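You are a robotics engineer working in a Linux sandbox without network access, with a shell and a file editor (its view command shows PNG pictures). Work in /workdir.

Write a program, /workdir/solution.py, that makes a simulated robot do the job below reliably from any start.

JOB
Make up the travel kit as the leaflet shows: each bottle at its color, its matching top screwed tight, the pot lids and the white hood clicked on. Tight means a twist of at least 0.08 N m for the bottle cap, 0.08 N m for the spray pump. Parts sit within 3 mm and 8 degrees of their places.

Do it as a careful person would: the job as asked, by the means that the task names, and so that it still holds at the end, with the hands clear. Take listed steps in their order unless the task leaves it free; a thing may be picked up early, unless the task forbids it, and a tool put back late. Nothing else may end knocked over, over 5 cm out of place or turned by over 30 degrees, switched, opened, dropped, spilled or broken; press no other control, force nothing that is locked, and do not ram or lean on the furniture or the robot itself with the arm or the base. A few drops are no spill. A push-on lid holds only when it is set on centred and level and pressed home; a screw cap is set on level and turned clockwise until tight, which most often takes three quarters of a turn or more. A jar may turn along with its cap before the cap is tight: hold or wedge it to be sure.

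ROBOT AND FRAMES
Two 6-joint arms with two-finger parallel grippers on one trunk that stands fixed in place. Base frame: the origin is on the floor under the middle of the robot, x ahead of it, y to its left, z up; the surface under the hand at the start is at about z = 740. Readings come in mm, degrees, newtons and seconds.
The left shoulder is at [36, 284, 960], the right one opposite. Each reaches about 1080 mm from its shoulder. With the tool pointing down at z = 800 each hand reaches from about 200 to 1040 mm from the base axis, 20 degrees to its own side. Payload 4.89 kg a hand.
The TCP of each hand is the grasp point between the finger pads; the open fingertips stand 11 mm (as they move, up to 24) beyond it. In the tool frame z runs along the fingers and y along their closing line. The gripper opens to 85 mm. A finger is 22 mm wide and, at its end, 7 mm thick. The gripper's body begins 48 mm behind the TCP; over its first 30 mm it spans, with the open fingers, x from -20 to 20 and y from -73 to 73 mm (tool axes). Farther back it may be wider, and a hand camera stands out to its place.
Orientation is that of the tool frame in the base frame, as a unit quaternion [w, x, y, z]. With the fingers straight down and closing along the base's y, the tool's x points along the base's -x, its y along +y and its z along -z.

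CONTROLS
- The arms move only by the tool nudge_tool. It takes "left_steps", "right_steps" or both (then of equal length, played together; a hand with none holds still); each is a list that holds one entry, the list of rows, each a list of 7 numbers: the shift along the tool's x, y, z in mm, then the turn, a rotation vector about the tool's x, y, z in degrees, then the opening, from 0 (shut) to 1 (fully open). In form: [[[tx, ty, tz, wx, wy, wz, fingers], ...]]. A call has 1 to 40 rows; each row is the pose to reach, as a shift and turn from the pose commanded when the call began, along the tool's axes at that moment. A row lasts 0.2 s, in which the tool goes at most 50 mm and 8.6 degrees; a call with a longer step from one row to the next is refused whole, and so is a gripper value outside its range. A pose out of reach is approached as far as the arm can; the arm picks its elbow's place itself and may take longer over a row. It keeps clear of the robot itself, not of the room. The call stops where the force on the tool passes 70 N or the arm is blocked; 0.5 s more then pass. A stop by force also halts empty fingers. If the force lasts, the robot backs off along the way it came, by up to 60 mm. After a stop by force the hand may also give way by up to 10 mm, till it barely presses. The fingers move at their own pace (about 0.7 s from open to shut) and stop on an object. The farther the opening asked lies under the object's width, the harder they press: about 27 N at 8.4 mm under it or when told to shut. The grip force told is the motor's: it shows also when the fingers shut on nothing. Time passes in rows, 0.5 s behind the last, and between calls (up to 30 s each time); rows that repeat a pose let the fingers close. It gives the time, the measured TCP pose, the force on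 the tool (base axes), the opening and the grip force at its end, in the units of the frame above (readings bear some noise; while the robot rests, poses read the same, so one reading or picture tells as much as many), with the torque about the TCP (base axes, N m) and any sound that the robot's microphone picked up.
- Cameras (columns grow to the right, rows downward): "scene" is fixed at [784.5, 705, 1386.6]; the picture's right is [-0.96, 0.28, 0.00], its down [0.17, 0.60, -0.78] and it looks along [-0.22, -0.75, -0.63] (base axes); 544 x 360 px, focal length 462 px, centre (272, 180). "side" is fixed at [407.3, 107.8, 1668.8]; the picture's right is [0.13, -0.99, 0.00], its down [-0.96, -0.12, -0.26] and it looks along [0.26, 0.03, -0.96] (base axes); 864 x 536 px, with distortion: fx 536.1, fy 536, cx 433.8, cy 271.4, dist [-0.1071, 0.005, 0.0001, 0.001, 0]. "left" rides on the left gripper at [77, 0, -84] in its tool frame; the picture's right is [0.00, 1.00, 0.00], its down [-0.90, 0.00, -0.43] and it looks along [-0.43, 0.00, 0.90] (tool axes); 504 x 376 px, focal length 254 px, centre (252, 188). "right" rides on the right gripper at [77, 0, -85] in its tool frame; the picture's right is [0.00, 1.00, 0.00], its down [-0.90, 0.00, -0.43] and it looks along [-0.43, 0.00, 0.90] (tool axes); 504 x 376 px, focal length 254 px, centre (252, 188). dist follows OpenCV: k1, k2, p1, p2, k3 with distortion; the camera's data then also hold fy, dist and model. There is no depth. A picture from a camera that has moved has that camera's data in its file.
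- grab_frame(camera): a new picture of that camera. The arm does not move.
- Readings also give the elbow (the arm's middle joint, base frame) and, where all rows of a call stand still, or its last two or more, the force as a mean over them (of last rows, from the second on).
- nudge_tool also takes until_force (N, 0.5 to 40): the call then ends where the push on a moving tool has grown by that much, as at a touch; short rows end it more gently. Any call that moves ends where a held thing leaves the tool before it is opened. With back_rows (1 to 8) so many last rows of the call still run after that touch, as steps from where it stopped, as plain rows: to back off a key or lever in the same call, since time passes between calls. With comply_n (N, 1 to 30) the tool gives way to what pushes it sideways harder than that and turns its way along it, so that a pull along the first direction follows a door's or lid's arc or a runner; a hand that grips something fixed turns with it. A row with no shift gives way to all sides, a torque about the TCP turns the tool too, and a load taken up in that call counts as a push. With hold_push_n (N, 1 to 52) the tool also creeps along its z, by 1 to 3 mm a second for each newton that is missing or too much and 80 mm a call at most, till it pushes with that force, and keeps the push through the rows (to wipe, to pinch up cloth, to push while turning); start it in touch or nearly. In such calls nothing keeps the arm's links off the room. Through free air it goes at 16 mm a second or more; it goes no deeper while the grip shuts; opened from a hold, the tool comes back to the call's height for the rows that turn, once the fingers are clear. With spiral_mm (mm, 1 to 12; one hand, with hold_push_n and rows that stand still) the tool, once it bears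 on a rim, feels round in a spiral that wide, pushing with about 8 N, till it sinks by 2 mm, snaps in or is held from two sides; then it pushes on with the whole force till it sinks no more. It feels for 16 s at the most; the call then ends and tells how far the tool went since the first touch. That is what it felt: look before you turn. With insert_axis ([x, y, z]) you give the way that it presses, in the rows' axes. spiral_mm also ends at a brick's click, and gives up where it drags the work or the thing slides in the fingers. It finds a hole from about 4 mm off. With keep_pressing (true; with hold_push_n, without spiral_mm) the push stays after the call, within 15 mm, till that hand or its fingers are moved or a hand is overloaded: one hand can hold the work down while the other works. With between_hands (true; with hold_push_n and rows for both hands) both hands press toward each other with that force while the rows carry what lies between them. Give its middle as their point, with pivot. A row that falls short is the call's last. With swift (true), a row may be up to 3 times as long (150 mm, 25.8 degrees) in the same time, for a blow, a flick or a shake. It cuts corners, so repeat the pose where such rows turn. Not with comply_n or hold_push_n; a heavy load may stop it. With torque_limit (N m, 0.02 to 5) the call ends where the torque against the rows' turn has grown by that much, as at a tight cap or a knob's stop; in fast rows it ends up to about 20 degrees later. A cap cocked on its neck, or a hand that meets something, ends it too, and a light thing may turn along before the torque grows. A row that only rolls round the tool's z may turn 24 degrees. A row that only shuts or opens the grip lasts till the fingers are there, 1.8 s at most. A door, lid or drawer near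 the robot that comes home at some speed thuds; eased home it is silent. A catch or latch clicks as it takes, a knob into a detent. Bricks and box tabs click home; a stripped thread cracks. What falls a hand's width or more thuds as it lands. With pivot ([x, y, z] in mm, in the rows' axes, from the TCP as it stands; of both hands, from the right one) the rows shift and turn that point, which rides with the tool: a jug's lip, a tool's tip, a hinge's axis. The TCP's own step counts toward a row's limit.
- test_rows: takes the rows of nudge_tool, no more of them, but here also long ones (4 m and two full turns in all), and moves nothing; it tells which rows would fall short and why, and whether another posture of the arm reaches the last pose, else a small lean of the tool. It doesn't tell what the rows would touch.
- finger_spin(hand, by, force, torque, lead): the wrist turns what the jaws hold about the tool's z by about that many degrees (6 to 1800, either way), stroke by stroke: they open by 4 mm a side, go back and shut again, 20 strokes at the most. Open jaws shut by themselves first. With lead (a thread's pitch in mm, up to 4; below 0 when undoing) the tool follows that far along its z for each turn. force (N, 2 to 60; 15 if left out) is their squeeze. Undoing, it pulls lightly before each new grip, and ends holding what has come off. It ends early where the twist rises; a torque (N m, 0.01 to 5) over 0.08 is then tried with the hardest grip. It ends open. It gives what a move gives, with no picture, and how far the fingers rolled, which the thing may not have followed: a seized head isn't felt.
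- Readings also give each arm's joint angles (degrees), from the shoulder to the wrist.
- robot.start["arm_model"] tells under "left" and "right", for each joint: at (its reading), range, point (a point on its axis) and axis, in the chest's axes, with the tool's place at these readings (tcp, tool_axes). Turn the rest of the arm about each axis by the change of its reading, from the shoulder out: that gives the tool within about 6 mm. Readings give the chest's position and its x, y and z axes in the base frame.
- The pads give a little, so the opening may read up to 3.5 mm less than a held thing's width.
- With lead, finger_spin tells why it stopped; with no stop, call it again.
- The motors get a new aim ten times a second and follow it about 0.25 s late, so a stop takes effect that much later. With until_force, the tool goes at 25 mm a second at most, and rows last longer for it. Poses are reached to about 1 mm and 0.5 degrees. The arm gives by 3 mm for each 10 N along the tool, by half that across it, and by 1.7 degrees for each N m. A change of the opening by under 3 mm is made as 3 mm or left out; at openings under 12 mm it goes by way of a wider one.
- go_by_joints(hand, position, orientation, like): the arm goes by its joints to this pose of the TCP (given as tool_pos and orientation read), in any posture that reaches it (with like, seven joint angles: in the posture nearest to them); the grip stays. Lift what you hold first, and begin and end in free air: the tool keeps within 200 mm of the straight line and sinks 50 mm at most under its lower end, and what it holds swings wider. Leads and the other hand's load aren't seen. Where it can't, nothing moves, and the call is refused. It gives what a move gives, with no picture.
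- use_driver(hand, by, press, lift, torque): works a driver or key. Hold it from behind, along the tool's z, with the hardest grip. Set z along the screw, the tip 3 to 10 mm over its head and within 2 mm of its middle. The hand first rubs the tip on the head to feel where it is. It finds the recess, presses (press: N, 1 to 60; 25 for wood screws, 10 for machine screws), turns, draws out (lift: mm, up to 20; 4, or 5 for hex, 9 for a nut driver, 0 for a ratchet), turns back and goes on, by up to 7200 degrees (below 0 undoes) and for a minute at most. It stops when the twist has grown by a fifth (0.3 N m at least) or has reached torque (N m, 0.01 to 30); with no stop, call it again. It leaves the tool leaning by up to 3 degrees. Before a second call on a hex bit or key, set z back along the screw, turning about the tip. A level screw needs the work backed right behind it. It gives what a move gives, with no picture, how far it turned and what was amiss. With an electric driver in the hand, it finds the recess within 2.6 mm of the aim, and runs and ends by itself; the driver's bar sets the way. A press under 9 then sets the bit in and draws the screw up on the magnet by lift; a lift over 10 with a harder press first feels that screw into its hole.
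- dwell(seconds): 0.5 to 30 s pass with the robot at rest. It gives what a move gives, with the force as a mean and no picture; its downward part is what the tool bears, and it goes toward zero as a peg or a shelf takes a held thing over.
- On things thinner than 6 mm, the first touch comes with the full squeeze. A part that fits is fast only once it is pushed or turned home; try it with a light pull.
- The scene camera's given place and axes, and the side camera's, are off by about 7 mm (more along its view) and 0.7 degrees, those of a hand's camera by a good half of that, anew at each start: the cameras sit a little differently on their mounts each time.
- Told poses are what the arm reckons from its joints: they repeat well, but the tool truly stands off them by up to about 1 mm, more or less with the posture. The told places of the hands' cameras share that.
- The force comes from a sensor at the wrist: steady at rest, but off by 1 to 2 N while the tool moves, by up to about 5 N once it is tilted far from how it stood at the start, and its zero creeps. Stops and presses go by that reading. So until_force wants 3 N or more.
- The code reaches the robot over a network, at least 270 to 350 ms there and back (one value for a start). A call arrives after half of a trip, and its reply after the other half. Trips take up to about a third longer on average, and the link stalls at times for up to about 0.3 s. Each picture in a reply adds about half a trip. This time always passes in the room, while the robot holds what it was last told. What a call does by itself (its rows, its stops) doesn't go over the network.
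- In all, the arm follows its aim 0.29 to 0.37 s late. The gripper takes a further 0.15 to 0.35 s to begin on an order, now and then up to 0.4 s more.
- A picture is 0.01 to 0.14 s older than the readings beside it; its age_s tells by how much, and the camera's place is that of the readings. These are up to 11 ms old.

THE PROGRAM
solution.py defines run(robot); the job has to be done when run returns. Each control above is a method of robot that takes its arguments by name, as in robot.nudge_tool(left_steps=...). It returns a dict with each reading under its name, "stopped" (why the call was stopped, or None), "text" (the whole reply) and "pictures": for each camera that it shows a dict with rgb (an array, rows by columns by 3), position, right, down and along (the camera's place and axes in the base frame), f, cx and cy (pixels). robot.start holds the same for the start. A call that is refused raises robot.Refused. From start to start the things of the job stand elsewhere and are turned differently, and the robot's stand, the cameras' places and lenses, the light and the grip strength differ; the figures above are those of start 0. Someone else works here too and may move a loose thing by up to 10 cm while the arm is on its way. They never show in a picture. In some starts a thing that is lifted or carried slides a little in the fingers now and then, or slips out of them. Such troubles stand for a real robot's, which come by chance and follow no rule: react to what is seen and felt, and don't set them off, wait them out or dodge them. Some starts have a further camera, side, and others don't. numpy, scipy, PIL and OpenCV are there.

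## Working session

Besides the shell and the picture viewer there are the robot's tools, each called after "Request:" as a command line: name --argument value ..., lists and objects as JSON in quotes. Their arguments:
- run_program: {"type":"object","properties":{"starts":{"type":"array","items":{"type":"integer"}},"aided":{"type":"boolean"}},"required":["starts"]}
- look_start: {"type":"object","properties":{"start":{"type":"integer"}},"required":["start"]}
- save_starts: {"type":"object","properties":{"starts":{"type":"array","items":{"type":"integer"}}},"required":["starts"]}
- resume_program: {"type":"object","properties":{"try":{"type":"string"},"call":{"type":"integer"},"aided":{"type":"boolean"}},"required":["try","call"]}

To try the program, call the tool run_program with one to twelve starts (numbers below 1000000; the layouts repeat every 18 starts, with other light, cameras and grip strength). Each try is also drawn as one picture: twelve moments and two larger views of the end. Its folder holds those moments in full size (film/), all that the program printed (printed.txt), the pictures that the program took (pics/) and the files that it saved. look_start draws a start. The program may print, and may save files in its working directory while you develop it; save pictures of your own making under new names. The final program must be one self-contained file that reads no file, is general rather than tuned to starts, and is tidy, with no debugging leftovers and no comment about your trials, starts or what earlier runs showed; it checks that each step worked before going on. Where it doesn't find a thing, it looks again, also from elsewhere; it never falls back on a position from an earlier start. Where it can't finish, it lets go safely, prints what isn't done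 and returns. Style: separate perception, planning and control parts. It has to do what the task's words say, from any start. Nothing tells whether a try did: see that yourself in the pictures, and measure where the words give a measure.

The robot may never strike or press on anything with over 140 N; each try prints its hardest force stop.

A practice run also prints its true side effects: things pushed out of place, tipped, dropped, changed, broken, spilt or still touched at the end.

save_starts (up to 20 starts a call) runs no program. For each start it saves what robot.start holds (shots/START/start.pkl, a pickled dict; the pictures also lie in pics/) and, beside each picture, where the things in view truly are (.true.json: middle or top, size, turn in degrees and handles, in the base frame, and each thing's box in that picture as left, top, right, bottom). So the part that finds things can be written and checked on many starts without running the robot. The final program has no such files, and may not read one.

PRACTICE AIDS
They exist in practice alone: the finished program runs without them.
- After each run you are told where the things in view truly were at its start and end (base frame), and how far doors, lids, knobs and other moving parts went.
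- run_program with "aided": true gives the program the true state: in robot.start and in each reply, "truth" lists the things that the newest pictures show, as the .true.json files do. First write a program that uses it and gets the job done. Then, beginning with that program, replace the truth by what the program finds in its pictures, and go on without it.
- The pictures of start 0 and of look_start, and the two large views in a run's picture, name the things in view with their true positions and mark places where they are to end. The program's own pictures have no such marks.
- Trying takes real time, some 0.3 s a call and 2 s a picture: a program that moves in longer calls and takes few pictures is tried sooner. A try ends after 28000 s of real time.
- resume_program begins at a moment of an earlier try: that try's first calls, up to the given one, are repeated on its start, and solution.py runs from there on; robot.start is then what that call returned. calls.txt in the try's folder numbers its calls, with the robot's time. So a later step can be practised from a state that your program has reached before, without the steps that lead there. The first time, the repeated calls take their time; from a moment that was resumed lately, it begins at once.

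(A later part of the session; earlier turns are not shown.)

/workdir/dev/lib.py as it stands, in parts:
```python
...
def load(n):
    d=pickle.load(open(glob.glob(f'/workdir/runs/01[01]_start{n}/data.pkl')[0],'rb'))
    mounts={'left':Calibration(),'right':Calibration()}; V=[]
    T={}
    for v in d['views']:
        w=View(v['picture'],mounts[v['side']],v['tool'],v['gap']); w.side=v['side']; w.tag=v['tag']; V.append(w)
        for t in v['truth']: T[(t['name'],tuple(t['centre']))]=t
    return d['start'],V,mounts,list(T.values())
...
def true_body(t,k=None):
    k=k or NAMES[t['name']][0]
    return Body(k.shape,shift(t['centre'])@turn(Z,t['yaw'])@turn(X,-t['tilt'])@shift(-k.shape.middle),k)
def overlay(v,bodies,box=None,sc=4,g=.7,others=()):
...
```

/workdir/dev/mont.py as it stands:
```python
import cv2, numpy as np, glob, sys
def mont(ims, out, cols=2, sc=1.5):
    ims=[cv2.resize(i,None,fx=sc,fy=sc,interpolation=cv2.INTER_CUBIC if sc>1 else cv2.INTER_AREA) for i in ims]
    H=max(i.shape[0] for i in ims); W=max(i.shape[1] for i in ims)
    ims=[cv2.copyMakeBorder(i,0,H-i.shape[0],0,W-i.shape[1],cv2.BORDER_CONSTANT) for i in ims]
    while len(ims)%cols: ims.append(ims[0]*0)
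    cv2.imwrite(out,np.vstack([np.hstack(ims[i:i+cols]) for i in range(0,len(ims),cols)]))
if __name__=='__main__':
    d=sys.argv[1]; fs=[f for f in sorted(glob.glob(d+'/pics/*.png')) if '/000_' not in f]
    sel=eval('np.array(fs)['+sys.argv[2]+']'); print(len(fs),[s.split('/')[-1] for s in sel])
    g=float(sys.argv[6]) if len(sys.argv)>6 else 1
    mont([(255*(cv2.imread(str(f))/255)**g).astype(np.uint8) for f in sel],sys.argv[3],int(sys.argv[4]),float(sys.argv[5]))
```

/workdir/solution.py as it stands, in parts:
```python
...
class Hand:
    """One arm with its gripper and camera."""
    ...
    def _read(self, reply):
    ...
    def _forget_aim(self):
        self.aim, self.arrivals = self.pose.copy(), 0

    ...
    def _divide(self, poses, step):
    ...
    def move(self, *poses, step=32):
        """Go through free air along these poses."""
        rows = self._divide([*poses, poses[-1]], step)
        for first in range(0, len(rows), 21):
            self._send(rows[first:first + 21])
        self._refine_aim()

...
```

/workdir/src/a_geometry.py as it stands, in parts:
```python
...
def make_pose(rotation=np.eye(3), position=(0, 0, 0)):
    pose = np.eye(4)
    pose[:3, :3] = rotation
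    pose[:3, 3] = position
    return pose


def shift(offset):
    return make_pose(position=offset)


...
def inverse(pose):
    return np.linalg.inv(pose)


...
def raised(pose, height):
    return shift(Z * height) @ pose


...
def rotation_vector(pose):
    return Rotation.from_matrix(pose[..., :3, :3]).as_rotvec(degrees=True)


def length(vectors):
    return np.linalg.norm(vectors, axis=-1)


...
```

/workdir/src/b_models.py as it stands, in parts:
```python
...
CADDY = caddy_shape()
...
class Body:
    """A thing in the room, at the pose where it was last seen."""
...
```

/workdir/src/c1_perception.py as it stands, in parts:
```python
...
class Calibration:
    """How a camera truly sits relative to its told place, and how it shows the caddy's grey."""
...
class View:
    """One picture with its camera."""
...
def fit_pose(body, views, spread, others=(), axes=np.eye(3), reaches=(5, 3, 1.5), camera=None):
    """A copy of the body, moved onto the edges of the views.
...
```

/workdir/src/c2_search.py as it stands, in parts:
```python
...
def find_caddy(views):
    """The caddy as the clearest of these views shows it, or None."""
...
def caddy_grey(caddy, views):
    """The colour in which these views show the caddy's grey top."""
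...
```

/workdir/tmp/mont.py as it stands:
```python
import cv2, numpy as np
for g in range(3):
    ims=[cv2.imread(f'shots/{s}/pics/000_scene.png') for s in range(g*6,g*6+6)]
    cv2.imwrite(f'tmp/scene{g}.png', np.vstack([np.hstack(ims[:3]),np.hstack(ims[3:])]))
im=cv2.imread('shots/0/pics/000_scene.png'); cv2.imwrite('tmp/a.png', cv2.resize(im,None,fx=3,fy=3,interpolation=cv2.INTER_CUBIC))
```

```bash
cd /workdir; cat src/d_planning.py; sed -n 46,54p runs/012_start18/calls.txt | cut -c1-200; ls runs/012_start18 | head -20
```

```text
# ======================================================================================
# Planning
# ======================================================================================

TALLEST_PART = 95.0


class Setback(Exception):
    """An attempt did not work out; the message says what was seen or felt."""


class Relief:
    """The heights of what stands on the table, widened by several margins.

    It is drawn in the caddy's frame. The leaflets lean back behind the caddy, and the next work
    place begins beyond the scrap tray; both are kept clear of as a whole.
    """

    MARGINS = (1.5, 4, 8, 16)
    ORIGIN, SIZE = np.array([-520, -420]), (1000, 900)
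    LEAFLET_FOOT, LEAFLET_SLOPE, LEAFLET_TOP, WALL = 88, 1.9, 270, 330
    NEIGHBOUR, NEIGHBOUR_TOP = -375, 190
    FENCE = Shape([section(0, 93, 1, 65), section(11, 93, 1, 65)], "white")

    def __init__(self, frame, bodies=(), floor=0.0):
        self.to_map = inverse(frame)
        self.floor = floor
        x, y = np.arange(self.SIZE[0]) + self.ORIGIN[0], np.arange(self.SIZE[1]) + self.ORIGIN[1]
        self.layers = []
        for margin in self.MARGINS:
            behind = np.clip((y + margin - self.LEAFLET_FOOT) * self.LEAFLET_SLOPE, 1,
                             self.LEAFLET_TOP + margin) + 1000 * (y > self.WALL)
            beside = self.NEIGHBOUR_TOP * (x < self.NEIGHBOUR + margin)
            self.layers.append(np.maximum.outer(beside, behind).astype(np.float32))
        for body in [Body(self.FENCE, frame), *bodies]:
            self._draw(body)

    def _cells(self, points):
        cells = np.rint(points[..., :2] - self.ORIGIN).astype(int)
        return np.clip(cells, 0, np.subtract(self.SIZE, 1))

    def _draw(self, body):
        points = transform(self.to_map @ body.pose, body.shape.dense_skin)
        cells = self._cells(points)
        low = np.maximum(cells.min(0) - 18, 0)
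        high = np.minimum(cells.max(0) + 19, self.SIZE)
        patch = np.full(high - low, -99, np.float32)
        np.maximum.at(patch, tuple((cells - low).T), points[:, 2])
        for margin, layer in zip(self.MARGINS, self.layers):
            disc = cv2.getStructuringElement(cv2.MORPH_ELLIPSE, (2 * int(margin + 0.5) + 1,) * 2)
            window = layer[low[0]:high[0], low[1]:high[1]]
            np.maximum(window, cv2.dilate(patch, disc) + 0.6 * margin, out=window)

    def overlap(self, points, level=-1):
        """How far each set of points would have to rise to be clear by that level's margin."""
        points = transform(self.to_map, points)
        cells = self._cells(points)
        ground = np.maximum(self.layers[level][cells[..., 0], cells[..., 1]], self.floor)
        return (ground - points[..., 2]).max(axis=-1)


def rise_needed(model, relief, tools, carried):
    """How far each tool pose must rise for the hand, its load and the arm to pass freely."""
    return np.maximum(relief.overlap(transform(tools, carried)),
                      relief.overlap(model.link_points(tools)) + 15)


def sweep(start, goal, long_way):
    """Tool poses from start to goal, with the yaw turned the short or the long way round."""
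    (lean_a, yaw_a), (lean_b, yaw_b) = lean_and_yaw(start), lean_and_yaw(goal)
    spin = wrapped(yaw_b - yaw_a)
    spin -= long_way * np.copysign(360, spin)
    way = goal[:3, 3] - start[:3, 3]
    count = int(max(length(way) / 28, np.hypot(spin, length(lean_b - lean_a)) / 7.5)) + 1
    return np.array([shift(start[:3, 3] + t * way) @ turn(lean_a + t * (lean_b - lean_a))
                     @ pointing_down(yaw_a + t * spin) for t in np.linspace(0, 1, count + 1)])


def plan_route(model, relief, start, goal, carried):
    """Poses that lead up from start, over everything in between, and to goal or above it."""
    halfway = shift(model.base + (480, 0, 60)) @ pointing_down(180)
    for stops in ([start, goal], [start, halfway, goal]):
        for ways in itertools.product((False, True), repeat=len(stops) - 1):
            tools = np.concatenate([sweep(*leg) for leg in zip(stops, stops[1:], ways)])
            heights = tools[:, 2, 3] + rise_needed(model, relief, tools, carried)
            heights = np.maximum(heights, min(start[2, 3], goal[2, 3]))
            padded = np.pad(heights, 1, mode="edge")
            heights = np.max([padded[:-2], heights, padded[2:]], axis=0)
            heights[[0, -1]] = np.maximum(heights[[0, -1]], tools[[0, -1], 2, 3])
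            hump = np.minimum(np.maximum.accumulate(heights),
                              np.maximum.accumulate(heights[::-1])[::-1])
            tools[:, 2, 3] = np.maximum(hump, tools[:, 2, 3])
            rolls = model.solve(tools)[0][:, -1]
            least = min(model.slack(start[None])[0], 0) - 5
            if model.slack(tools).min() > least and np.abs(np.diff(rolls)).max() < 60:
                return [tools[0], *tools]
    raise Setback("there is no clear way for the arm")


def plan_view(model, relief, target, distance, yaw, pitch, gap=FULL_GAP):
    """The reachable pose nearest to the wanted one that has target in the hand camera's view.

    Gives how much it differs from the wish, and the pose.
    """
    aim = transform(CAMERA_ON_TOOL, unit(np.array([0, -0.16, 1])) * distance)
    options = list(itertools.product(range(-165, 181, 15), (-35, -22, -10, 0, 12, 25, 38)))
    tools = np.array([shift(target) @ pointing_down(yaw + a, b) @ shift(-aim) for a, b in options])
    rises = np.maximum(rise_needed(model, relief, tools, gripper_points(gap)), 0)
    tools[:, 2, 3] += rises
    costs = np.array([abs(a) / 30 + abs(b - pitch) / 15 for a, b in options]) + rises / 20
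    costs[model.slack(tools) < 4] = np.inf
    return costs.min(), tools[costs.argmin()]


def plan_parking(model, relief):
    """A pose beside the robot where the hand is out of the other arm's way and view."""
    tools = np.array([shift(model.base + (ahead, 0, 190)) @ pointing_down(180)
                      for ahead in (290, 250, 330)])
    return tools[np.argmin(rise_needed(model, relief, tools, gripper_points(FULL_GAP)) > 0)]


MAX_LEAN = 56.0
LOOK_HEIGHT = 55.0


def grasp_on(kind, pitch, depth, sideways=0.0):
    """A tool pose in the part's frame, with the part's grip point that deep between the pads."""
    return (shift(Z * kind.grip_height) @ pointing_down(0, pitch)
            @ shift((sideways, 0, depth - fingertip(kind.width))))


def symmetric_poses(shape, pose):
    """The poses in which a shape fills the same space as at pose."""
    if not shape.is_round:
        return np.array([pose @ turn(Z, roll) for roll in range(0, 360, 90)])
    level = azimuth(pose[2, :3])
    return np.array([pose @ turn(Z, level + roll) for roll in range(0, 360, 15)])


def tool_costs(models, relief, tools, opening):
    """For each arm, how awkward each tool pose is; infinite where it is blocked or out of reach."""
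    costs = np.full((len(models), len(tools)), np.inf)
    lean = angle_between(tools[:, :3, 2], -Z)
    slack = np.array([np.min([model.slack(raised(tools, rise)) for rise in (0, 100)], axis=0)
                      for model in models])
    usable = np.flatnonzero((lean < MAX_LEAN) & (np.abs(tools[:, 2, 1]) < 0.45) & (slack.max(0) > 0))
    for batch in np.array_split(usable, len(usable) // 200 + 1) if len(usable) else ():
        points = transform(tools[batch], gripper_points(round(opening)))
        batch, points = (column[relief.overlap(points, 0) <= 0] for column in (batch, points))
        crowding = sum(weight * ramp(relief.overlap(points, level), 0, 12)
                       for level, weight in ((1, 4), (2, 1.5), (3, 0.6)))
        for arm, model in enumerate(models):
            links = relief.overlap(model.link_points(tools[batch]))
            total = (crowding + (lean[batch] / 40) ** 2 + ramp(links, -50, -15)
                     + ramp(slack[arm, batch], 20, 0))
            costs[arm, batch] = np.where((links < -15) & (slack[arm, batch] > 0), total, np.inf)
    return costs


@dataclass
class Transfer:
    """How a part is moved: by which arm, between which poses of the part, held how."""
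    cost: float
    arm: int
    source: np.ndarray
    target: np.ndarray
    grasp: np.ndarray
    opening: float


def plan_transfer(models, arm_costs, relief, part, targets, pitches):
    """The least awkward way to take the part to one of the target poses, or None."""
    kind, sources = part.kind, symmetric_poses(part.shape, part.pose)
    choices = [(pitch, rank, sideways) for pitch in pitches for rank in range(len(kind.grip_depths))
               for sideways in ((0, -8, 8) if part.tilt > 120 or abs(pitch) > 120 else (0,))]
    grasps = np.array([grasp_on(kind, pitch, kind.grip_depths[rank], sideways)
                       for pitch, rank, sideways in choices])

    def costs_at(poses, grasps, opening):
        tools = (poses[:, None] @ grasps).reshape(-1, 4, 4)
        return tool_costs(models, relief, tools, opening).reshape(len(models), len(poses), -1)

    openings = (kind.width + 15, kind.width + 8)
    picks = np.concatenate([costs_at(sources, grasps, opening) + 1.2 * rank
                            for rank, opening in enumerate(openings)], axis=1)
    usable = np.flatnonzero(np.isfinite(picks.min(axis=(0, 1))))
    if not len(usable):
        return None
    picks, grasps = picks[..., usable], grasps[usable]
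    places = costs_at(targets, grasps, openings[1])
    camera_ahead = relief.to_map[1, :3] @ (targets[:, None] @ grasps)[..., :3, :1]
    places += 0.4 * (1 + camera_ahead[..., 0])
    totals = (picks.min(axis=1) + places.min(axis=1) + np.array(arm_costs)[:, None]
              + [0.8 * choices[i][1] + abs(choices[i][2]) / 8 for i in usable])
    arm, best = np.unravel_index(totals.argmin(), totals.shape)
    if np.isinf(totals[arm, best]):
        return None
    rank, source = divmod(picks[arm, :, best].argmin(), len(sources))
    return Transfer(totals[arm, best], arm, sources[source],
                    targets[places[arm, :, best].argmin()], grasps[best], openings[rank])


def resting_places(relief, part, tilt):
    """Poses at this tilt on the freest spots of the table in front of the caddy."""
    frame = inverse(relief.to_map)
    spots = transform(frame, np.array(list(itertools.product(
        range(-240, 171, 15), range(-165, -104, 15), [2.0]))))
    disc = np.vstack([section_outline(0, r, r, r)[::2] for r in (0.1, 0.35, 0.7, 1)]) * (1, 1, 0)
    room = sum(relief.overlap(spots[:, None] + disc * (part.shape.radius + extra), 2) < 0
               for extra in (0, 12, 24, 36))
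    merit = room - length(spots - part.centre) / 250 - length(spots - frame[:3, 3]) / 400
    spots = spots[[i for i in np.argsort(-merit)[:16:5] if room[i]]]
    leaning = turn(Y, tilt) @ shift(-part.shape.middle)
    rise = -2 - transform(leaning, part.shape.corners)[:, 2].min()
    return np.array([shift(spot + Z * rise) @ turn(Z, yaw) @ leaning
                     for spot in spots for yaw in range(0, 360, 30)]).reshape(-1, 4, 4)


def plan_move(models, arm_costs, relief, part, seat):
    """A transfer straight to the seat, or else to the table in a better posture; and which."""
    def best(targets, pitches):
        if len(targets):
            return plan_transfer(models, arm_costs, relief, part, targets, pitches)

    seats = symmetric_poses(part.shape, seat)
    plan = best(seats, [0])
    if not plan or plan.cost > 5:
        steepest = 20 if part.kind.stands_firm else 55
        plan = best(seats, range(-steepest, steepest + 1, 5))
    if plan:
        return plan, True
    for tilt in part.kind.tilts:
        if tilt < min(part.tilt + 20, 120) and (tilt or part.kind.stands_firm):
            plan = best(resting_places(relief, part, tilt), range(-135, 136, 15))
            if plan:
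                return plan, False
    raise Setback(f"the {part.kind.name} cannot be taken as it lies")


def plan_from_above(models, arm_costs, relief, pose, offset, opening, turning):
    """The arm and the tool pose that come straight down on a seated part, offset along its axis.

    For turning, the fingers need room all round and the wrist needs room to roll.
    """
    tools = np.array([shift(pose[:3, 3] + Z * offset) @ pointing_down(yaw)
                      for yaw in range(0, 360, 15)])
    costs = tool_costs(models, relief, tools, opening) + np.array(arm_costs)[:, None]
    costs += 0.6 * (1 + tools[:, :3, 0] @ relief.to_map[1, :3])
    if turning:
        costs += np.nan_to_num([np.abs(model.solve(tools)[0][:, -1]) / 100 for model in models])
    arm, best = np.unravel_index(costs.argmin(), costs.shape)
    if np.isinf(costs[arm, best]):
        raise Setback("there is no room for the hand above the part")
    return arm, tools[best]

46 117.3 s nudge_tool
47 120.4 s nudge_tool
48 120.7 s grab_frame
49 122.3 s nudge_tool
50 123.8 s nudge_tool
51 125.9 s nudge_tool
52 128.4 s nudge_tool
53 129.7 s nudge_tool
54 131.0 s nudge_tool
calls.txt
film
film.png
log.txt
pics
printed.txt
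rec.pkl
solution.py
```

```bash
cd /workdir; cat src/a_geometry.py | head -111; cat dev/build.py; cat > /tmp/ins.py <<'EOF'

def run(robot):
    np.set_printoptions(suppress=True,precision=1,linewidth=200)
    st=robot.start
    class R: pass
    import types
    h=Hand.__new__(Hand); h.robot=robot; h.side='left'; h.sounds=[]; h._read(st); h.opening=0.0; h._forget_aim()
    top=h.aim.copy()
    print('top',top[:3,3], top[:3,:3])
    def raw(poses,**o):
        rows=[]
        for pose in poses:
            step=inverse(h.aim)@pose
            rows.append([*step[:3,3].tolist(),*rotation_vector(step).tolist(),0.0])
        r=robot.nudge_tool(left_steps=[rows],**o); h._read(r); h._forget_aim()
        ex=[l[:260] for l in r['text'].split('\n') if l and not l.startswith(('left','right','chest','time','stops so far','truth'))]
        print('   ',o,'at',(h.pose-top)[:3,3],'rot',rotation_vector(h.pose@inverse(top)),'F',h.force,'t',r['time'],ex)
    for off in ((0,0),(-1.5,-1.5),(1.5,1.5),(2.5,-2.5)):
        print('offset',off)
        a=shift((*off,0))@top
        h.move(raised(h.aim,top[2,3]-h.aim[2,3]),a)
        raw(h._divide([raised(a,-30)],1.5),until_force=9,comply_n=2)
        h.move(raised(h.aim,top[2,3]-h.aim[2,3]),a)
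        raw(h._divide([raised(a,-30)],2),until_force=4)
        raw([h.aim]*3,hold_push_n=8,spiral_mm=4)
        raw([h.aim]*2)
    h.move(raised(h.aim,top[2,3]-h.aim[2,3]))
EOF
python3 dev/build.py /tmp/ins.py; tail -5 solution.py
```

```text
"""Make up the travel kit as its leaflet shows.

The program finds the caddy, calibrates both hand cameras on it and finds the loose parts by
fitting their shapes to its pictures. It then takes the leaflet's steps in order. Every attempt
begins with a look, so a part that was moved or has slipped is found again and taken as it lies.

Sections: geometry, models, perception, planning, control, the job.
Lengths are in mm, angles in degrees; a pose is a 4 x 4 matrix in the base frame.
"""
import itertools
from dataclasses import dataclass, field, replace
from functools import cached_property, lru_cache

import cv2
import numpy as np
from scipy.spatial.transform import Rotation

# ======================================================================================
# Geometry
# ======================================================================================

X, Y, Z = np.eye(3)


def make_pose(rotation=np.eye(3), position=(0, 0, 0)):
    pose = np.eye(4)
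    pose[:3, :3] = rotation
    pose[:3, 3] = position
    return pose


def shift(offset):
    return make_pose(position=offset)


def turn(axis, angle=1.0):
    return make_pose(Rotation.from_rotvec(np.multiply(axis, angle), degrees=True).as_matrix())


def inverse(pose):
    return np.linalg.inv(pose)


def transform(pose, points):
    """Points taken through a pose, or through each of a stack of poses."""
    if np.ndim(points) == 1:
        return pose[..., :3, :3] @ points + pose[..., :3, 3]
    return points @ np.swapaxes(pose[..., :3, :3], -1, -2) + pose[..., None, :3, 3]


def raised(pose, height):
    return shift(Z * height) @ pose


def turned_about(pose, point, rotation_vector):
    return shift(point) @ turn(rotation_vector) @ shift(-point) @ pose


def rotation_vector(pose):
    return Rotation.from_matrix(pose[..., :3, :3]).as_rotvec(degrees=True)


def length(vectors):
    return np.linalg.norm(vectors, axis=-1)


def unit(vectors):
    return vectors / np.maximum(length(vectors), 1e-9)[..., None]


def azimuth(vectors):
    return np.degrees(np.arctan2(vectors[..., 1], vectors[..., 0]))


def angle_between(a, b):
    return np.degrees(np.arccos(np.clip(np.sum(unit(a) * unit(b), axis=-1), -1, 1)))


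def wrapped(angle):
    return (angle + 180) % 360 - 180


def swing(a, b):
    """The rotation vector of the least turn that takes direction a to direction b."""
    return unit(np.cross(a, b)) * angle_between(a, b)


def pointing_down(yaw, pitch=0.0):
    """A tool pose with the fingers down and the camera toward yaw, pitched about the tool's y."""
    return turn(Z, yaw) @ turn(X, 180) @ turn(Y, pitch)


def lean_and_yaw(tool):
    """Split a tool's orientation into a lean away from straight down and a yaw."""
    lean = swing(-Z, tool[:3, 2])
    return lean, azimuth((turn(-lean) @ tool)[:3, 0])


def along_outline(corners, spacing, closed=True):
    """Evenly spaced points on a polyline, their directions and the sides they lie on."""
    corners = np.asarray(corners, float)
    if closed:
        corners = np.vstack([corners, corners[:1]])
    sides = np.diff(corners, axis=0)
    ends = np.cumsum(length(sides))
    count = max(1, round(ends[-1] / spacing))
    run = (np.arange(count) + 0.5) * ends[-1] / count
    side = np.minimum(np.searchsorted(ends, run), len(sides) - 1)
    directions = unit(sides[side])
    return corners[side + 1] - directions * (ends[side] - run)[:, None], directions, side

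import sys,glob
src=''.join(open(f).read() for f in sorted(glob.glob('/workdir/src/*.py')))
extra=''.join(open(f).read() for f in sys.argv[1:])
open('/workdir/solution.py','w').write(src.rstrip('\n')+'\n'+extra)
        h.move(raised(h.aim,top[2,3]-h.aim[2,3]),a)
        raw(h._divide([raised(a,-30)],2),until_force=4)
        raw([h.aim]*3,hold_push_n=8,spiral_mm=4)
        raw([h.aim]*2)
    h.move(raised(h.aim,top[2,3]-h.aim[2,3]))
```

Request:
resume_program --try "012_start18" --call 50 --aided true

```text
start 18: the program ran to its end; ended at 185 s after 25 calls; force stops 0; side effects: tk shampoo is still touched; picture: runs/013_start18/film.png
truly, at the start (base frame, mm): square shampoo bottle middle [862.0, 121.0, 779.0], turned 35.0 degrees; square lotion bottle middle [717.0, 163.0, 779.0], turned -59.0 degrees; square spray bottle middle [789.0, 64.0, 779.0], turned -79.0 degrees; little pot middle [773.0, 253.0, 753.0], turned -65.0 degrees; little pot middle [567.0, 43.0, 753.0], turned -25.0 degrees; little funnel middle [544.0, 120.0, 762.0], turned -131.0 degrees; bottle cap middle [622.0, -139.0, 748.0], turned -104.0 degrees; bottle cap middle [575.0, -83.0, 748.0], turned -58.0 degrees; spray pump middle [619.0, 137.0, 753.0], turned -151.0 degrees; pump hood middle [508.0, -16.0, 752.0], turned -100.0 degrees; pot lid middle [499.0, 70.0, 746.0], turned 73.0 degrees; pot lid middle [425.0, -3.0, 746.0], turned 73.0 degrees; travel kit leaflet middle [823.0, -145.0, 873.0], turned -135.0 degrees; kit caddy middle [684.0, -6.0, 754.0], turned -135.0 degrees
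truly, at the end (base frame, mm): square shampoo bottle middle [739.0, 13.0, 810.0], turned -135.0 degrees; square lotion bottle middle [717.0, 163.0, 779.0], turned -59.0 degrees; square spray bottle middle [789.0, 64.0, 779.0], turned -79.0 degrees; little pot middle [773.0, 253.0, 753.0], turned -65.0 degrees; little pot middle [567.0, 43.0, 753.0], turned -25.0 degrees; little funnel middle [544.0, 120.0, 762.0], turned -131.0 degrees; bottle cap middle [622.0, -139.0, 748.0], turned -104.0 degrees; bottle cap middle [575.0, -83.0, 748.0], turned -58.0 degrees; spray pump middle [619.0, 137.0, 753.0], turned -151.0 degrees; pump hood middle [508.0, -16.0, 752.0], turned -100.0 degrees; pot lid middle [499.0, 70.0, 746.0], turned 73.0 degrees; pot lid middle [425.0, -3.0, 746.0], turned 73.0 degrees; kit caddy middle [684.0, -7.0, 754.0], turned -135.0 degrees; travel kit leaflet middle [823.0, -145.0, 873.0], turned -135.0 degrees; scrap tray middle [912.0, 194.0, 753.0], turned -135.0 degrees; lint basket middle [983.0, 307.0, 883.0], turned -135.0 degrees
got"]
    {'until_force': 4} at [-0.6 -1.1 -5.3] rot [ 0.3 -0.2  0.2] F [1.8 1.9 0.2] t 145.2 ["stopped in row 6 (left hand): the force on the tool changed by as much as was asked; the commanded pose now lies on the row's line, as far along as the tool got"]
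    {'hold_push_n': 8, 'spiral_mm': 4} at [  0.6   0.3 -25.3] rot [-1.2  1.1 -0.2] F [ 0.1 -0.3  0.9] t 152.4 ['the left tool went since the first touch: [1.4, 1.3, -18.0]', 'stopped in row 3 (left hand): it sank and bears again, or is held from two sides; the commanded pose is now the measured one']
    {} at [  0.6   0.4 -25.3] rot [-1.2  1.1 -0.2] F [ 0.  -0.3  0.6] t 153.7 []
offset (1.5, 1.5)
    {'until_force': 9, 'comply_n': 2} at [ 1.7  1.2 -7.7] rot [-0.1  0.1 -0.1] F [-0.2 -0.5  1.2] t 158.0 ["stopped in row 10 (left hand): the force on the tool changed by as much as was asked; the commanded pose now lies on the row's line, as far along as the tool got"]
    {'until_force': 4} at [ 1.8  1.  -7.7] rot [-0.1  0.2 -0.1] F [-0.5 -0.4  0.5] t 161.5 ["stopped in row 6 (left hand): the force on the tool changed by as much as was asked; the commanded pose now lies on the row's line, as far along as the tool got"]
    {'hold_push_n': 8, 'spiral_mm': 4} at [  0.5   0.6 -25.4] rot [-0.1  0.3 -0.1] F [-0.3  0.   1.1] t 167.0 ['the left tool went since the first touch: [-1.3, -0.3, -17.5]', 'stopped in row 3 (left hand): it sank and bears again, or is held from two sides; the commanded pose is now the measured one']
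    {} at [  0.5   0.6 -25.4] rot [-0.2  0.2 -0.1] F [-0.3 -0.2  0.2] t 168.3 []
offset (2.5, -2.5)
    {'until_force': 9, 'comply_n': 2} at [ 2.6 -2.6 -3.4] rot [-0.1  0.1 -0.1] F [ 0.1 -0.2  1.4] t 172.0 ["stopped in row 7 (left hand): the force on the tool changed by as much as was asked; the commanded pose now lies on the row's line, as far along as the tool got"]
    {'until_force': 4} at [ 2.5 -2.7 -3.2] rot [-0.2  0.2 -0.1] F [0.  0.1 0.7] t 175.1 ["stopped in row 4 (left hand): the force on the tool changed by as much as was asked; the commanded pose now lies on the row's line, as far along as the tool got"]
    {'hold_push_n': 8, 'spiral_mm': 4} at [  0.4   0.2 -25.4] rot [-0.4  0.6 -0.2] F [-0.5 -0.4  1. ] t 181.9 ['the left tool went since the first touch: [-2.4, 2.7, -21.9]', 'stopped in row 3 (left hand): it sank and bears again, or is held from two sides; the commanded pose is now the measured one']
    {} at [  0.4   0.2 -25.4] rot [-0.4  0.6 -0.2] F [ 0.  -0.4  0.6] t 183.2 []
```

```bash
cd /workdir; grep -E "PLAN|inhand|feel 4|feel 9|feel 27|finger_spin|caddy" runs/012_start18/log.txt | sed -n 20,95p | cut -c1-170 | sed 's/array//g'
```

```text
[98 218]   inhand e0.69 c0.76 s0.7 (([-0.5,  0.2, -0.1]), ([-0.1, -0. ,  0.1]), 'err [0.7 0.8 0.4] tilt 0', 'err [0.9 1.3 0.5] tilt 0')
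[98 218]   caddy e0.53 c0.54 s0.7 d [ 0.5  0.1 -0.7] yaw -135.35
[101 225]   feel 4 True above goal [ 0.9 -0.2  7.8] F [-0.2  0.5  1.4]
[104 228] PLAN teal cap 0.0s direct cost 2.2 arm 0 open 41 lean/yaw [(0, 22), (0, 133)] z 26.8
[113 250]   inhand e0.92 c0.99 s0.5 (([ 0.5,  0. , -0.2]), ([-0. ,  2.3,  0. ]), 'err [ 1.2 -0.4  0.5] tilt 0', 'err [ 0.9 -0.1  0.7] tilt 0')
[113 250]   caddy e0.81 c0.98 s0.7 d [-1.1  0.4  2.3] yaw -134.99
[116 255]   feel 4 True above goal [ 0.6 -0.1 14.8] F [-0.5  0.2 -0.4]
[117 259]   feel 9 True above goal [ 1.  -0.5  5.6] F [-0.1 -0.4  1.5]
[126 273]   feel 4 True above goal [ 0.6 -0.5  2.8] F [-0.1  0.   1. ]
[127 332]     finger_spin ['fingers rolled: 736.0', 'strokes: 7', 'stopped: the twist at the wrist rose to the torque asked for']
[130 335] PLAN yellow cap 0.0s direct cost 1.6 arm 0 open 41 lean/yaw [(0, 28), (0, 134)] z 26.8
[139 355]   inhand e0.89 c0.99 s0.5 (([-0. ,  0.1, -0.5]), ([-0. ,  1.5,  0. ]), 'err [-0.   0.1  0.2] tilt 0', 'err [0.  0.2 0.7] tilt 0')
[139 355]   caddy e0.83 c0.97 s0.7 d [ 0.6  0.5 -0.4] yaw -135.38
[142 361]   feel 4 True above goal [ 0.2 -0.3 12.5] F [0.3 0.  0.8]
[151 375]   feel 4 True above goal [-0.1 -0.2  2.7] F [ 0.3 -0.6  1.5]
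[152 434]     finger_spin ['fingers rolled: 721.0', 'strokes: 7', 'stopped: the twist at the wrist rose to the torque asked for']
[155 437] PLAN spray pump 0.0s direct cost 5.6 arm 0 open 41 lean/yaw [(35, 119), (55, 180)] z 70.9
[163 453]   inhand e0.75 c0.78 s0.7 (([0.5, 0.2, 0.3]), ([ 0. ,  1.6, -0. ]), 'err [0.7 0.1 0.5] tilt 0', 'err [ 0.6  0.3 -0.1] tilt 0')
[163 453]   caddy e0.75 c0.94 s0.4 d [-0.2  0.1 -0.2] yaw -135.46
[166 464]   feel 4 True above goal [-0.1 -0.3 12.5] F [-1.8  0.4  2.7]
[175 480]   feel 4 True above goal [ 0.4 -0.4  2.7] F [-0.5  0.   1.1]
[176 539]     finger_spin ['fingers rolled: 728.0', 'strokes: 7', 'stopped: the twist at the wrist rose to the torque asked for']
[179 542] PLAN hood 0.0s direct cost 0.6 arm 0 open 39 lean/yaw [(0, 164), (0, 137)] z 30.1
[188 558]   inhand e0.78 c0.99 s0.5 (([-0.2,  0. ,  1.2]), ([-0. ,  3.9,  0. ]), 'err [ 1.3 -0.6  0.2] tilt 0', 'err [ 1.5 -0.7 -1. ] tilt 0')
[188 558]   caddy e0.83 c0.94 s0.7 d [-0.1  0.3  0.9] yaw -135.15
[191 565]   feel 4 True above goal [ 0.3 -0.5  6.2] F [-0.1 -0.1 -0.1]
[198 580]   feel 27.0 True above goal [ 1.2 -0.8 21.2] F [-0.8  0.4  4.1]
[201 584] PLAN pot 0.0s direct cost 0.5 arm 0 open 52 lean/yaw [(0, 98), (0, 137)] z 35.5
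[209 598]   inhand e0.80 c0.95 s0.6 (([ 0.3,  0.1, -0.9]), ([0. , 0.4, 0. ]), 'err [ 0.6 -0.3 -0.3] tilt 0', 'err [ 0.5 -0.   0.6] tilt 0')
[209 598]   caddy e0.57 c0.67 s0.6 d [ 1.3 -1.3 -1.3] yaw -135.55
[212 604]   feel 4 True above goal [0.6 0.4 7.4] F [-0.1 -0.4  0.4]
[215 608] PLAN pot 0.0s direct cost 0.5 arm 0 open 52 lean/yaw [(0, 36), (0, 139)] z 35.5
[223 626]   inhand e0.71 c0.90 s0.6 (([ 0.4,  0.3, -0.9]), ([0. , 0.5, 0. ]), 'err [ 0.6 -0.5 -0.8] tilt 0', 'err [0.4 0.  0. ] tilt 0')
[223 626]   caddy e0.51 c0.56 s0.5 d [ 0.6 -0.  -0. ] yaw -134.82
[226 632]   feel 4 True above goal [-0.3 -0.1  7.2] F [-0.2 -0.3  1. ]
[229 635] PLAN pot lid 0.0s direct cost 1.5 arm 0 open 54 lean/yaw [(0, 24), (0, 139)] z 24.7
[237 654]   inhand e0.83 c0.99 s0.7 (([-0.2,  0. , -0.4]), ([ 0. , -0.8, -0. ]), 'err [0.1 0.4 0. ] tilt 0', 'err [0.3 0.3 0.4] tilt 0')
[237 654]   caddy e0.60 c0.64 s0.6 d [-0.5 -0.5 -0.2] yaw -135.31
[240 660]   feel 4 True above goal [-0.1 -0.   8.4] F [-0.6 -0.4  1.6]
[247 676]   feel 27.0 True above goal [ 0.4 -0.7 19.3] F [-0.8  0.2  4. ]
[250 679] PLAN pot lid 0.0s direct cost 1.5 arm 0 open 54 lean/yaw [(0, -137), (0, 140)] z 24.7
[258 695]   inhand e0.82 c0.99 s0.6 (([ 1.2,  0. , -0.6]), ([-0. ,  0.1,  0. ]), 'err [ 1.3 -0.4 -0.1] tilt 0', 'err [0.4 0.4 0.5] tilt 0')
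[258 695]   caddy e0.54 c0.56 s0.6 d [0.8 0.3 0.6] yaw -134.91
[261 701]   feel 4 True above goal [-0.  -0.3  8.1] F [-0.7  0.1  1.2]
[268 717]   feel 27.0 True above goal [ 0.6 -0.5 19.1] F [0.2 0.1 3.3]
[271 720] PLAN funnel 0.0s direct cost 1.5 arm 0 open 50 lean/yaw [(0, 137), (0, 139)] z 56.8
[279 734]   inhand e0.63 c0.93 s0.6 (([ 2. ,  0.1, -2.8]), ([ 0. , -0.1, -0. ]), 'err [ 0.3 -0.4 -0.3] tilt 0', 'err [-1.4  0.8  2.5] tilt 0')
[279 734]   caddy e0.65 c0.63 s0.5 d [-0.5  0.2 -0.3] yaw -135.07
[282 739]   feel 4 True above goal [-0.3  0.2 23.7] F [-0.5 -0.3  0.6]
[283 744]   feel 9 True above goal [-0.2  0.1  3.1] F [-1.   0.1  1.2]
[286 750]   feel 4 True above goal [0.4 0.  9.1] F [-0.1 -0.2  1.3]
[287 752]   feel 9 False above goal [ 0.6 -0.1  3.1] F [-1.1  0.7  7.2]
[290 756]   feel 4 True above goal [-0.4  0.1 24.5] F [-0.3 -0.1  0.1]
[291 758]   feel 9 True above goal [-0.2  0.  18.5] F [-0.5  0.   0.4]
[294 762]   feel 4 True above goal [ 0.4  0.2 24.3] F [-0.7 -0.5  0.9]
[295 765]   feel 9 True above goal [ 0.5  0.  18.3] F [-0.7 -0.1  0.8]
[298 769]   feel 4 True above goal [-0.2  0.6 23.6] F [0.  0.4 0.7]
[299 775]   feel 9 True above goal [-0.3  0.5  3.3] F [-1.   0.8  1.2]
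[302 779]   feel 4 True above goal [-0.2 -0.1 24.2] F [-0.5 -0.5  1.2]
[303 781]   feel 9 True above goal [ 0.  -0.3 18.1] F [-0.7 -0.8  1.1]
[306 785]   feel 4 True above goal [ 0.  -0.3 24.3] F [-0.9 -0.3  0.9]
[307 788]   feel 9 True above goal [ 0.1 -0.3 18.3] F [-0.7 -0.3  0.7]
[310 795]   feel 4 True above goal [ 0.5 -0.5  1.2] F [-0.3 -0.1  0.7]
[324 820] PLAN funnel 0.0s direct cost 1.6 arm 0 open 50 lean/yaw [(0, 49), (0, 140)] z 56.8
[333 839]   inhand e0.62 c0.96 s0.6 (([ 2.5,  0.1, -3.4]), ([ 0.,  0., -0.]), 'err [ 0.9  0.  -0.3] tilt 1', 'err [-0.8  1.8  3.1] tilt 1')
[333 839]   caddy e0.68 c0.68 s0.6 d [-0.6 -0.6 -0.2] yaw -135.09
[336 844]   feel 4 True above goal [ 0.1  0.2 24.7] F [ 0.1 -0.3  1.4]
[337 846]   feel 9 True above goal [ 0.2  0.1 18.7] F [ 0.  -0.2  1.3]
[340 852]   feel 4 True above goal [0.2 0.  9.7] F [-0.1 -0.4  1.1]
[341 854]   feel 9 True above goal [0.2 0.1 3.7] F [-0.4 -0.2  1.5]
[344 858]   feel 4 True above goal [ 0.1  0.2 24.9] F [-0.4 -0.3  0.8]
[345 861]   feel 9 True above goal [ 0.2  0.1 18.9] F [ 0.  -0.5  0.9]
[348 865]   feel 4 True above goal [ 0.   0.  24.8] F [-0.2  0.   0.3]
[349 867]   feel 9 True above goal [ 0.  -0.1 18.8] F [-0.2 -0.2  0.9]
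[352 871]   feel 4 True above goal [-0.1  0.5 24.4] F [-0.4 -0.1  1.3]
[353 874]   feel 9 True above goal [ 0.   0.5 17.9] F [-0.5 -0.8  0.2]
```

```bash
cd /workdir; cat dev/lib.py; cat dev/dims.py | head -60
```

```text
import sys,glob,pickle,time
sys.path.insert(0,'/workdir/dev')
exec(compile(''.join(open(f).read() for f in sorted(glob.glob('/workdir/src/*.py'))),'ALL','exec'))
from mont import mont
np.set_printoptions(suppress=True,precision=2,linewidth=200)
def load(n):
    d=pickle.load(open(glob.glob(f'/workdir/runs/01[01]_start{n}/data.pkl')[0],'rb'))
    mounts={'left':Calibration(),'right':Calibration()}; V=[]
    T={}
    for v in d['views']:
        w=View(v['picture'],mounts[v['side']],v['tool'],v['gap']); w.side=v['side']; w.tag=v['tag']; V.append(w)
        for t in v['truth']: T[(t['name'],tuple(t['centre']))]=t
    return d['start'],V,mounts,list(T.values())
STARTS=[18,19,20,21,23,24,25,26,27,28,29]
def true_caddy(T):
    c=[t for t in T if t['name']=='kit caddy'][0]; return Body(CADDY,shift((*c['centre'][:2],740))@turn(Z,c['yaw']))
NAMES={'square shampoo bottle':[BOTTLES['teal']],'square lotion bottle':[BOTTLES['yellow']],'square spray bottle':[BOTTLES['pink']],'little pot':[POT],'little funnel':[FUNNEL],'bottle cap':list(CAPS.values()),'spray pump':[PUMP],'pump hood':[HOOD],'pot lid':[LID]}
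def true_body(t,k=None):
    k=k or NAMES[t['name']][0]
    return Body(k.shape,shift(t['centre'])@turn(Z,t['yaw'])@turn(X,-t['tilt'])@shift(-k.shape.middle),k)
def overlay(v,bodies,box=None,sc=4,g=.7,others=()):
    im=cv2.resize((255*(np.clip(v.rgb[...,::-1],0,255)/255)**g).astype(np.uint8),None,fx=sc,fy=sc,interpolation=cv2.INTER_CUBIC)
    for b in bodies:
        t=Trace(b,v,[o for o in list(bodies)+list(others) if o is not b],1.5)
        for q,w in zip(t.pixels,t.weights): cv2.circle(im,tuple(((q+.5)*sc-.5).round().astype(int).tolist()),1,(0,255,0) if w>.5 else (0,0,255),-1)
    if box is not None:
        c=v.project(box[0]); r=int(box[1]*v.focal/length(box[0]-v.pose[:3,3])*sc)
        im=cv2.getRectSubPix(im,(2*r,2*r),tuple(((c+.5)*sc).tolist())); im=cv2.resize(im,(box[2],box[2]),interpolation=cv2.INTER_AREA)
    return im
def loadcal(n):
    st,V,M,T=load(n); C=pickle.load(open('/workdir/tmp/cal.pkl','rb'))
    for h in M: M[h].correction=C[n,h][0]; M[h].grey=caddy_grey(Body(CADDY,C[n,h][1]),[v for v in V if v.side==h and v.tag=='cal'])
    return st,V,M,T,{h:Body(CADDY,C[n,h][1]) for h in M}
exec(open('/workdir/dev/lib.py').read())
S=section
def bottle(p):
    lab=[mark(S(p['w'],p['lh'],.1,p['lw']),turn(Z,y)@shift(Z*p['lz'])@turn(Y,90)) for y in (0,90,180,270)]
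    return Shape([S(0,p['w'],p['c']),S(p['h1'],p['w'],p['c']),S(p['h2'],p['w2'],min(p['c2'],p['w2'])),S(p['h2'],p['n']),S(p['h'],p['n'])],'x',lab+[mark(S(p['h'],p['m']))])
def cyl(p): return Shape([S(0,p['r']),S(p['h'],p['r2'])],'x')
def pump(p): return Shape([S(h,r) for h,r in ((p['h0'],p['t']),(p['a'],p['t']),(p['a2'],p['q']),(p['b'],p['q']),(p['b'],p['r']),(p['c'],p['r']),(p['c'],p['s']),(p['d'],p['s']),(p['d'],p['u']),(p['h'],p['u']))],["white"]*3+["pink"]*3+["white"]*3)
def pot(p): return Shape([S(0,p['r']),S(p['a'],p['r']),S(p['a'],p['n']),S(p['h'],p['n'])],'x',[mark(S(p['h'],p['m']))])
def funnel(p): return Shape([S(0,p['s']),S(p['a'],p['s']),S(p['b'],p['r']),S(p['h'],p['r'])],'x',[mark(S(p['h'],p['m']),weight=.7)])
def stand(p): return Shape([S(0,p['w'],p['c']),S(p['h'],p['w'],p['c'])],'x',[mark(S(p['h'],p['m']))])
def tray(p): return Shape([S(0,p['w0'],p['c'],p['d0']),S(p['h'],p['w'],p['c'],p['d'])],'x')
def caddy(p):
    m=[]
    for x in (-1,0,1): m+=[mark(S(0,p[k],.1),shift((x*p['px'],26,28+p['rz']))) for k in ('ri','ro')]
    for x in (-1,1): m.append(mark(S(0,p['pr']),shift((x*p['qx'],p['qy'],28)),weight=.6))
    m.append(mark(S(0,p['hr']),shift((0,p['hy'],28))))
    return Shape([S(0,p['w'],p['c'],p['d']),S(28,p['w'],p['c'],p['d'])],'x',m)
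SPEC={'bottle':(bottle,dict(w=17,c=3.5,h1=60,h2=65,w2=11,c2=8,n=10,h=78,m=7.5,lz=35.5,lh=12,lw=12)),
 'cap':(cyl,dict(r=13.1,r2=13.1,h=16.6)),'hood':(cyl,dict(r=12,r2=12,h=24)),'lid':(cyl,dict(r=19.75,r2=19.75,h=12)),
 'pump':(pump,dict(h0=0,t=2,a=39,a2=43,q=4,b=52,r=13,c=68,s=10,d=75,u=7,h=88)),
 'pot':(pot,dict(r=18.55,a=18.5,n=17.25,h=26.6,m=14.5)),'funnel':(funnel,dict(s=4,a=15,b=33,r=17.3,h=44,m=15.5)),
 'tall':(stand,dict(w=16,c=2,h=56,m=4.6)),'short':(stand,dict(w=15,c=2,h=14,m=4.6)),'tray':(tray,dict(w0=48,d0=48,w=50,d=50,c=12,h=26)),
 'caddy':(caddy,dict(px=54,rz=.2,ri=17.75,ro=22.75,pr=19.5,qx=54,qy=-30,hr=4.5,hy=-30,w=85,d=58,c=6))}
def cases(key,shape):
    out=[]
    for n in (19,20,21,25,26,28,29):
        st,V,M,T,C=loadcal(n); B=[true_body(t) for t in T if t['name'] in NAMES]; c=C['right']
        if key=='caddy':
            for h in M: out.append([Body(shape,C[h].pose),[v for v in V if v.side==h and v.tag=='cal'],B])
            continue
        if key in ('tall','short','tray'): cand=[Body(shape,shift(Z*(740-c.pose[2,3]))@c.pose@shift({'tall':(197,50,0),'short':(-205,-34.5,0),'tray':(-302,20,0)}[key]))]
        else: cand=[b for b in B if b.kind.name.split()[-1]==key][:2]
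        for b in cand:
            O=[o for o in B if o is not b]+[c]; opts=[b.pose]
            if key=='pump' and b.tilt>45: opts.append(turned_about(b.pose,b.centre,Z*180))
            b=max((fit_pose(Body(shape,p),V,(3,3,.3,.3,.3,5),O) for p in opts),key=lambda f:edge_agreement(f,V,O)[0])
            vs=sorted([v for v in V if Trace(b,v,O,1).share>.5],key=lambda v:length(v.pose[:3,3]-b.centre))[:4]
            if vs: out.append([b,vs,[o for o in O if length(o.centre-b.centre)<110]])
    return out
def score(shape,cs):
    s=0
    for b,vs,O in cs:
        tr=[t for t in (Trace(Body(shape,b.pose),v,O,2) for v in vs) if len(t.points)]
        s+=np.mean([np.max(t.strengths*np.exp(-.5*(t.offsets/max(.8,.6*t.scale))**2),1)@t.weights/t.weights.sum() for t in tr])
    return s/len(cs)
for key in sys.argv[1:]:
    f,p=SPEC[key]; p=dict(p); cs=cases(key,f(p)); s0=score(f(p),cs)
    for step in (1.5,.8,.5,.3,.2):
        for c in cs: c[0]=fit_pose(Body(f(p),c[0].pose),c[1],(2,2,.05,.05,.05,3) if key!='pump' else (2,2,1,2,2,2),c[2],reaches=(3,1.5))
        for k in p:
            xs=np.array([-1,-.5,0,.5,1])*step; ys=[score(f({**p,k:p[k]+x}),cs) for x in xs]
            a=np.polyfit(xs,ys,2); d=np.clip(-a[1]/2/a[0],-step,step) if a[0]<0 else xs[np.argmax(ys)]
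            p[k]=round(float(p[k]+d),2)
    print(key,len(cs),'%.3f -> %.3f'%(s0,score(f(p),cs)),p,flush=True)
    if key in ('tall','short','tray'): print(np.array([c[0].pose[:3,3] for c in cs]).round(1).tolist())
```

```bash
cd /workdir; cat >> dev/lib.py <<'EOF'
def loadrec(d):
    """A run's record, with a view for each grab_frame call (numbered as in log.txt)."""
    import re
    st,rec=pickle.load(open(f'/workdir/runs/{d}/rec.pkl','rb'))[:2]
    cal={'left':Calibration(),'right':Calibration()}
    try:
        c=pickle.load(open(f'/workdir/runs/{d}/cal.pkl','rb'))
        for h in cal: cal[h].correction,cal[h].grey=c[h]
        caddy=Body(CADDY,c['caddy'])
    except FileNotFoundError: caddy=None
    V={}
    for i,(k,kw,o) in enumerate(rec):
        if k=='grab_frame' and kw['camera'] in cal:
            h=kw['camera']; p=o if f'{h}_tool_pos' in o else next(r[2] for r in rec[i::-1] if f'{h}_tool_pos' in r[2])
            w,x,y,z=p[f'{h}_orientation']; tool=make_pose(Rotation.from_quat([x,y,z,w]).as_matrix(),p[f'{h}_tool_pos'])
            v=View(o['pictures'][h],cal[h],tool,p[f'{h}_finger_gap']); v.side=h; v.truth=o.get('truth'); V[i+1]=v
    if caddy is None:
        for h in cal:
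            vs=[v for v in V.values() if v.side==h][:6]
            caddy=fit_pose(find_caddy(vs[:1]),vs,(8,8,8,.01,.01,3),camera=cal[h],reaches=(16,12,8,5,3,1.5))
            for v in vs: del v.clear
            cal[h].grey=caddy_grey(caddy,vs)
            for v in vs: v.colour_maps={}
    return st,rec,V,caddy
def truth_of(v,name,near=None):
    c=[t for t in v.truth if name in t['name']]
    return min(c,key=lambda t:length(np.array(t['centre'])-(v.tool[:3,3] if near is None else near)))
EOF
cat > /tmp/a.py <<'EOF'
exec(open('/workdir/dev/lib.py').read())
st,rec,V,C=loadrec('012_start18')
ims=[]
for n in (273,276,279,333):
    v=V[n]; t=truth_of(v,'funnel'); print(t); b=true_body(t)
    ims.append(overlay(v,[],(b.centre+Z*8,34,420)))
    ims.append(overlay(v,[b],(b.centre+Z*8,34,420)))
cv2.imwrite('/workdir/tmp/o.png',np.vstack([np.hstack(ims[0::2]),np.hstack(ims[1::2])]))
EOF
python3 /tmp/a.py
```

```text
{'name': 'little funnel', 'centre': [544.0, 120.0, 762.0], 'size': [35.0, 35.0, 44.0], 'yaw': -131.0, 'tilt': 0, 'foot_top_z': [740.0, 784.0]}
{'name': 'little funnel', 'centre': [544.0, 120.0, 762.0], 'size': [35.0, 35.0, 44.0], 'yaw': -131.0, 'tilt': 0, 'foot_top_z': [740.0, 784.0]}
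{'name': 'little funnel', 'centre': [663.0, 16.0, 844.0], 'size': [35.0, 35.0, 44.0], 'yaw': -115.0, 'tilt': 0, 'foot_top_z': [822.0, 866.0]}
{'name': 'little funnel', 'centre': [662.0, 16.0, 845.0], 'size': [35.0, 35.0, 44.0], 'yaw': -45.0, 'tilt': 1, 'foot_top_z': [823.0, 867.0]}
```

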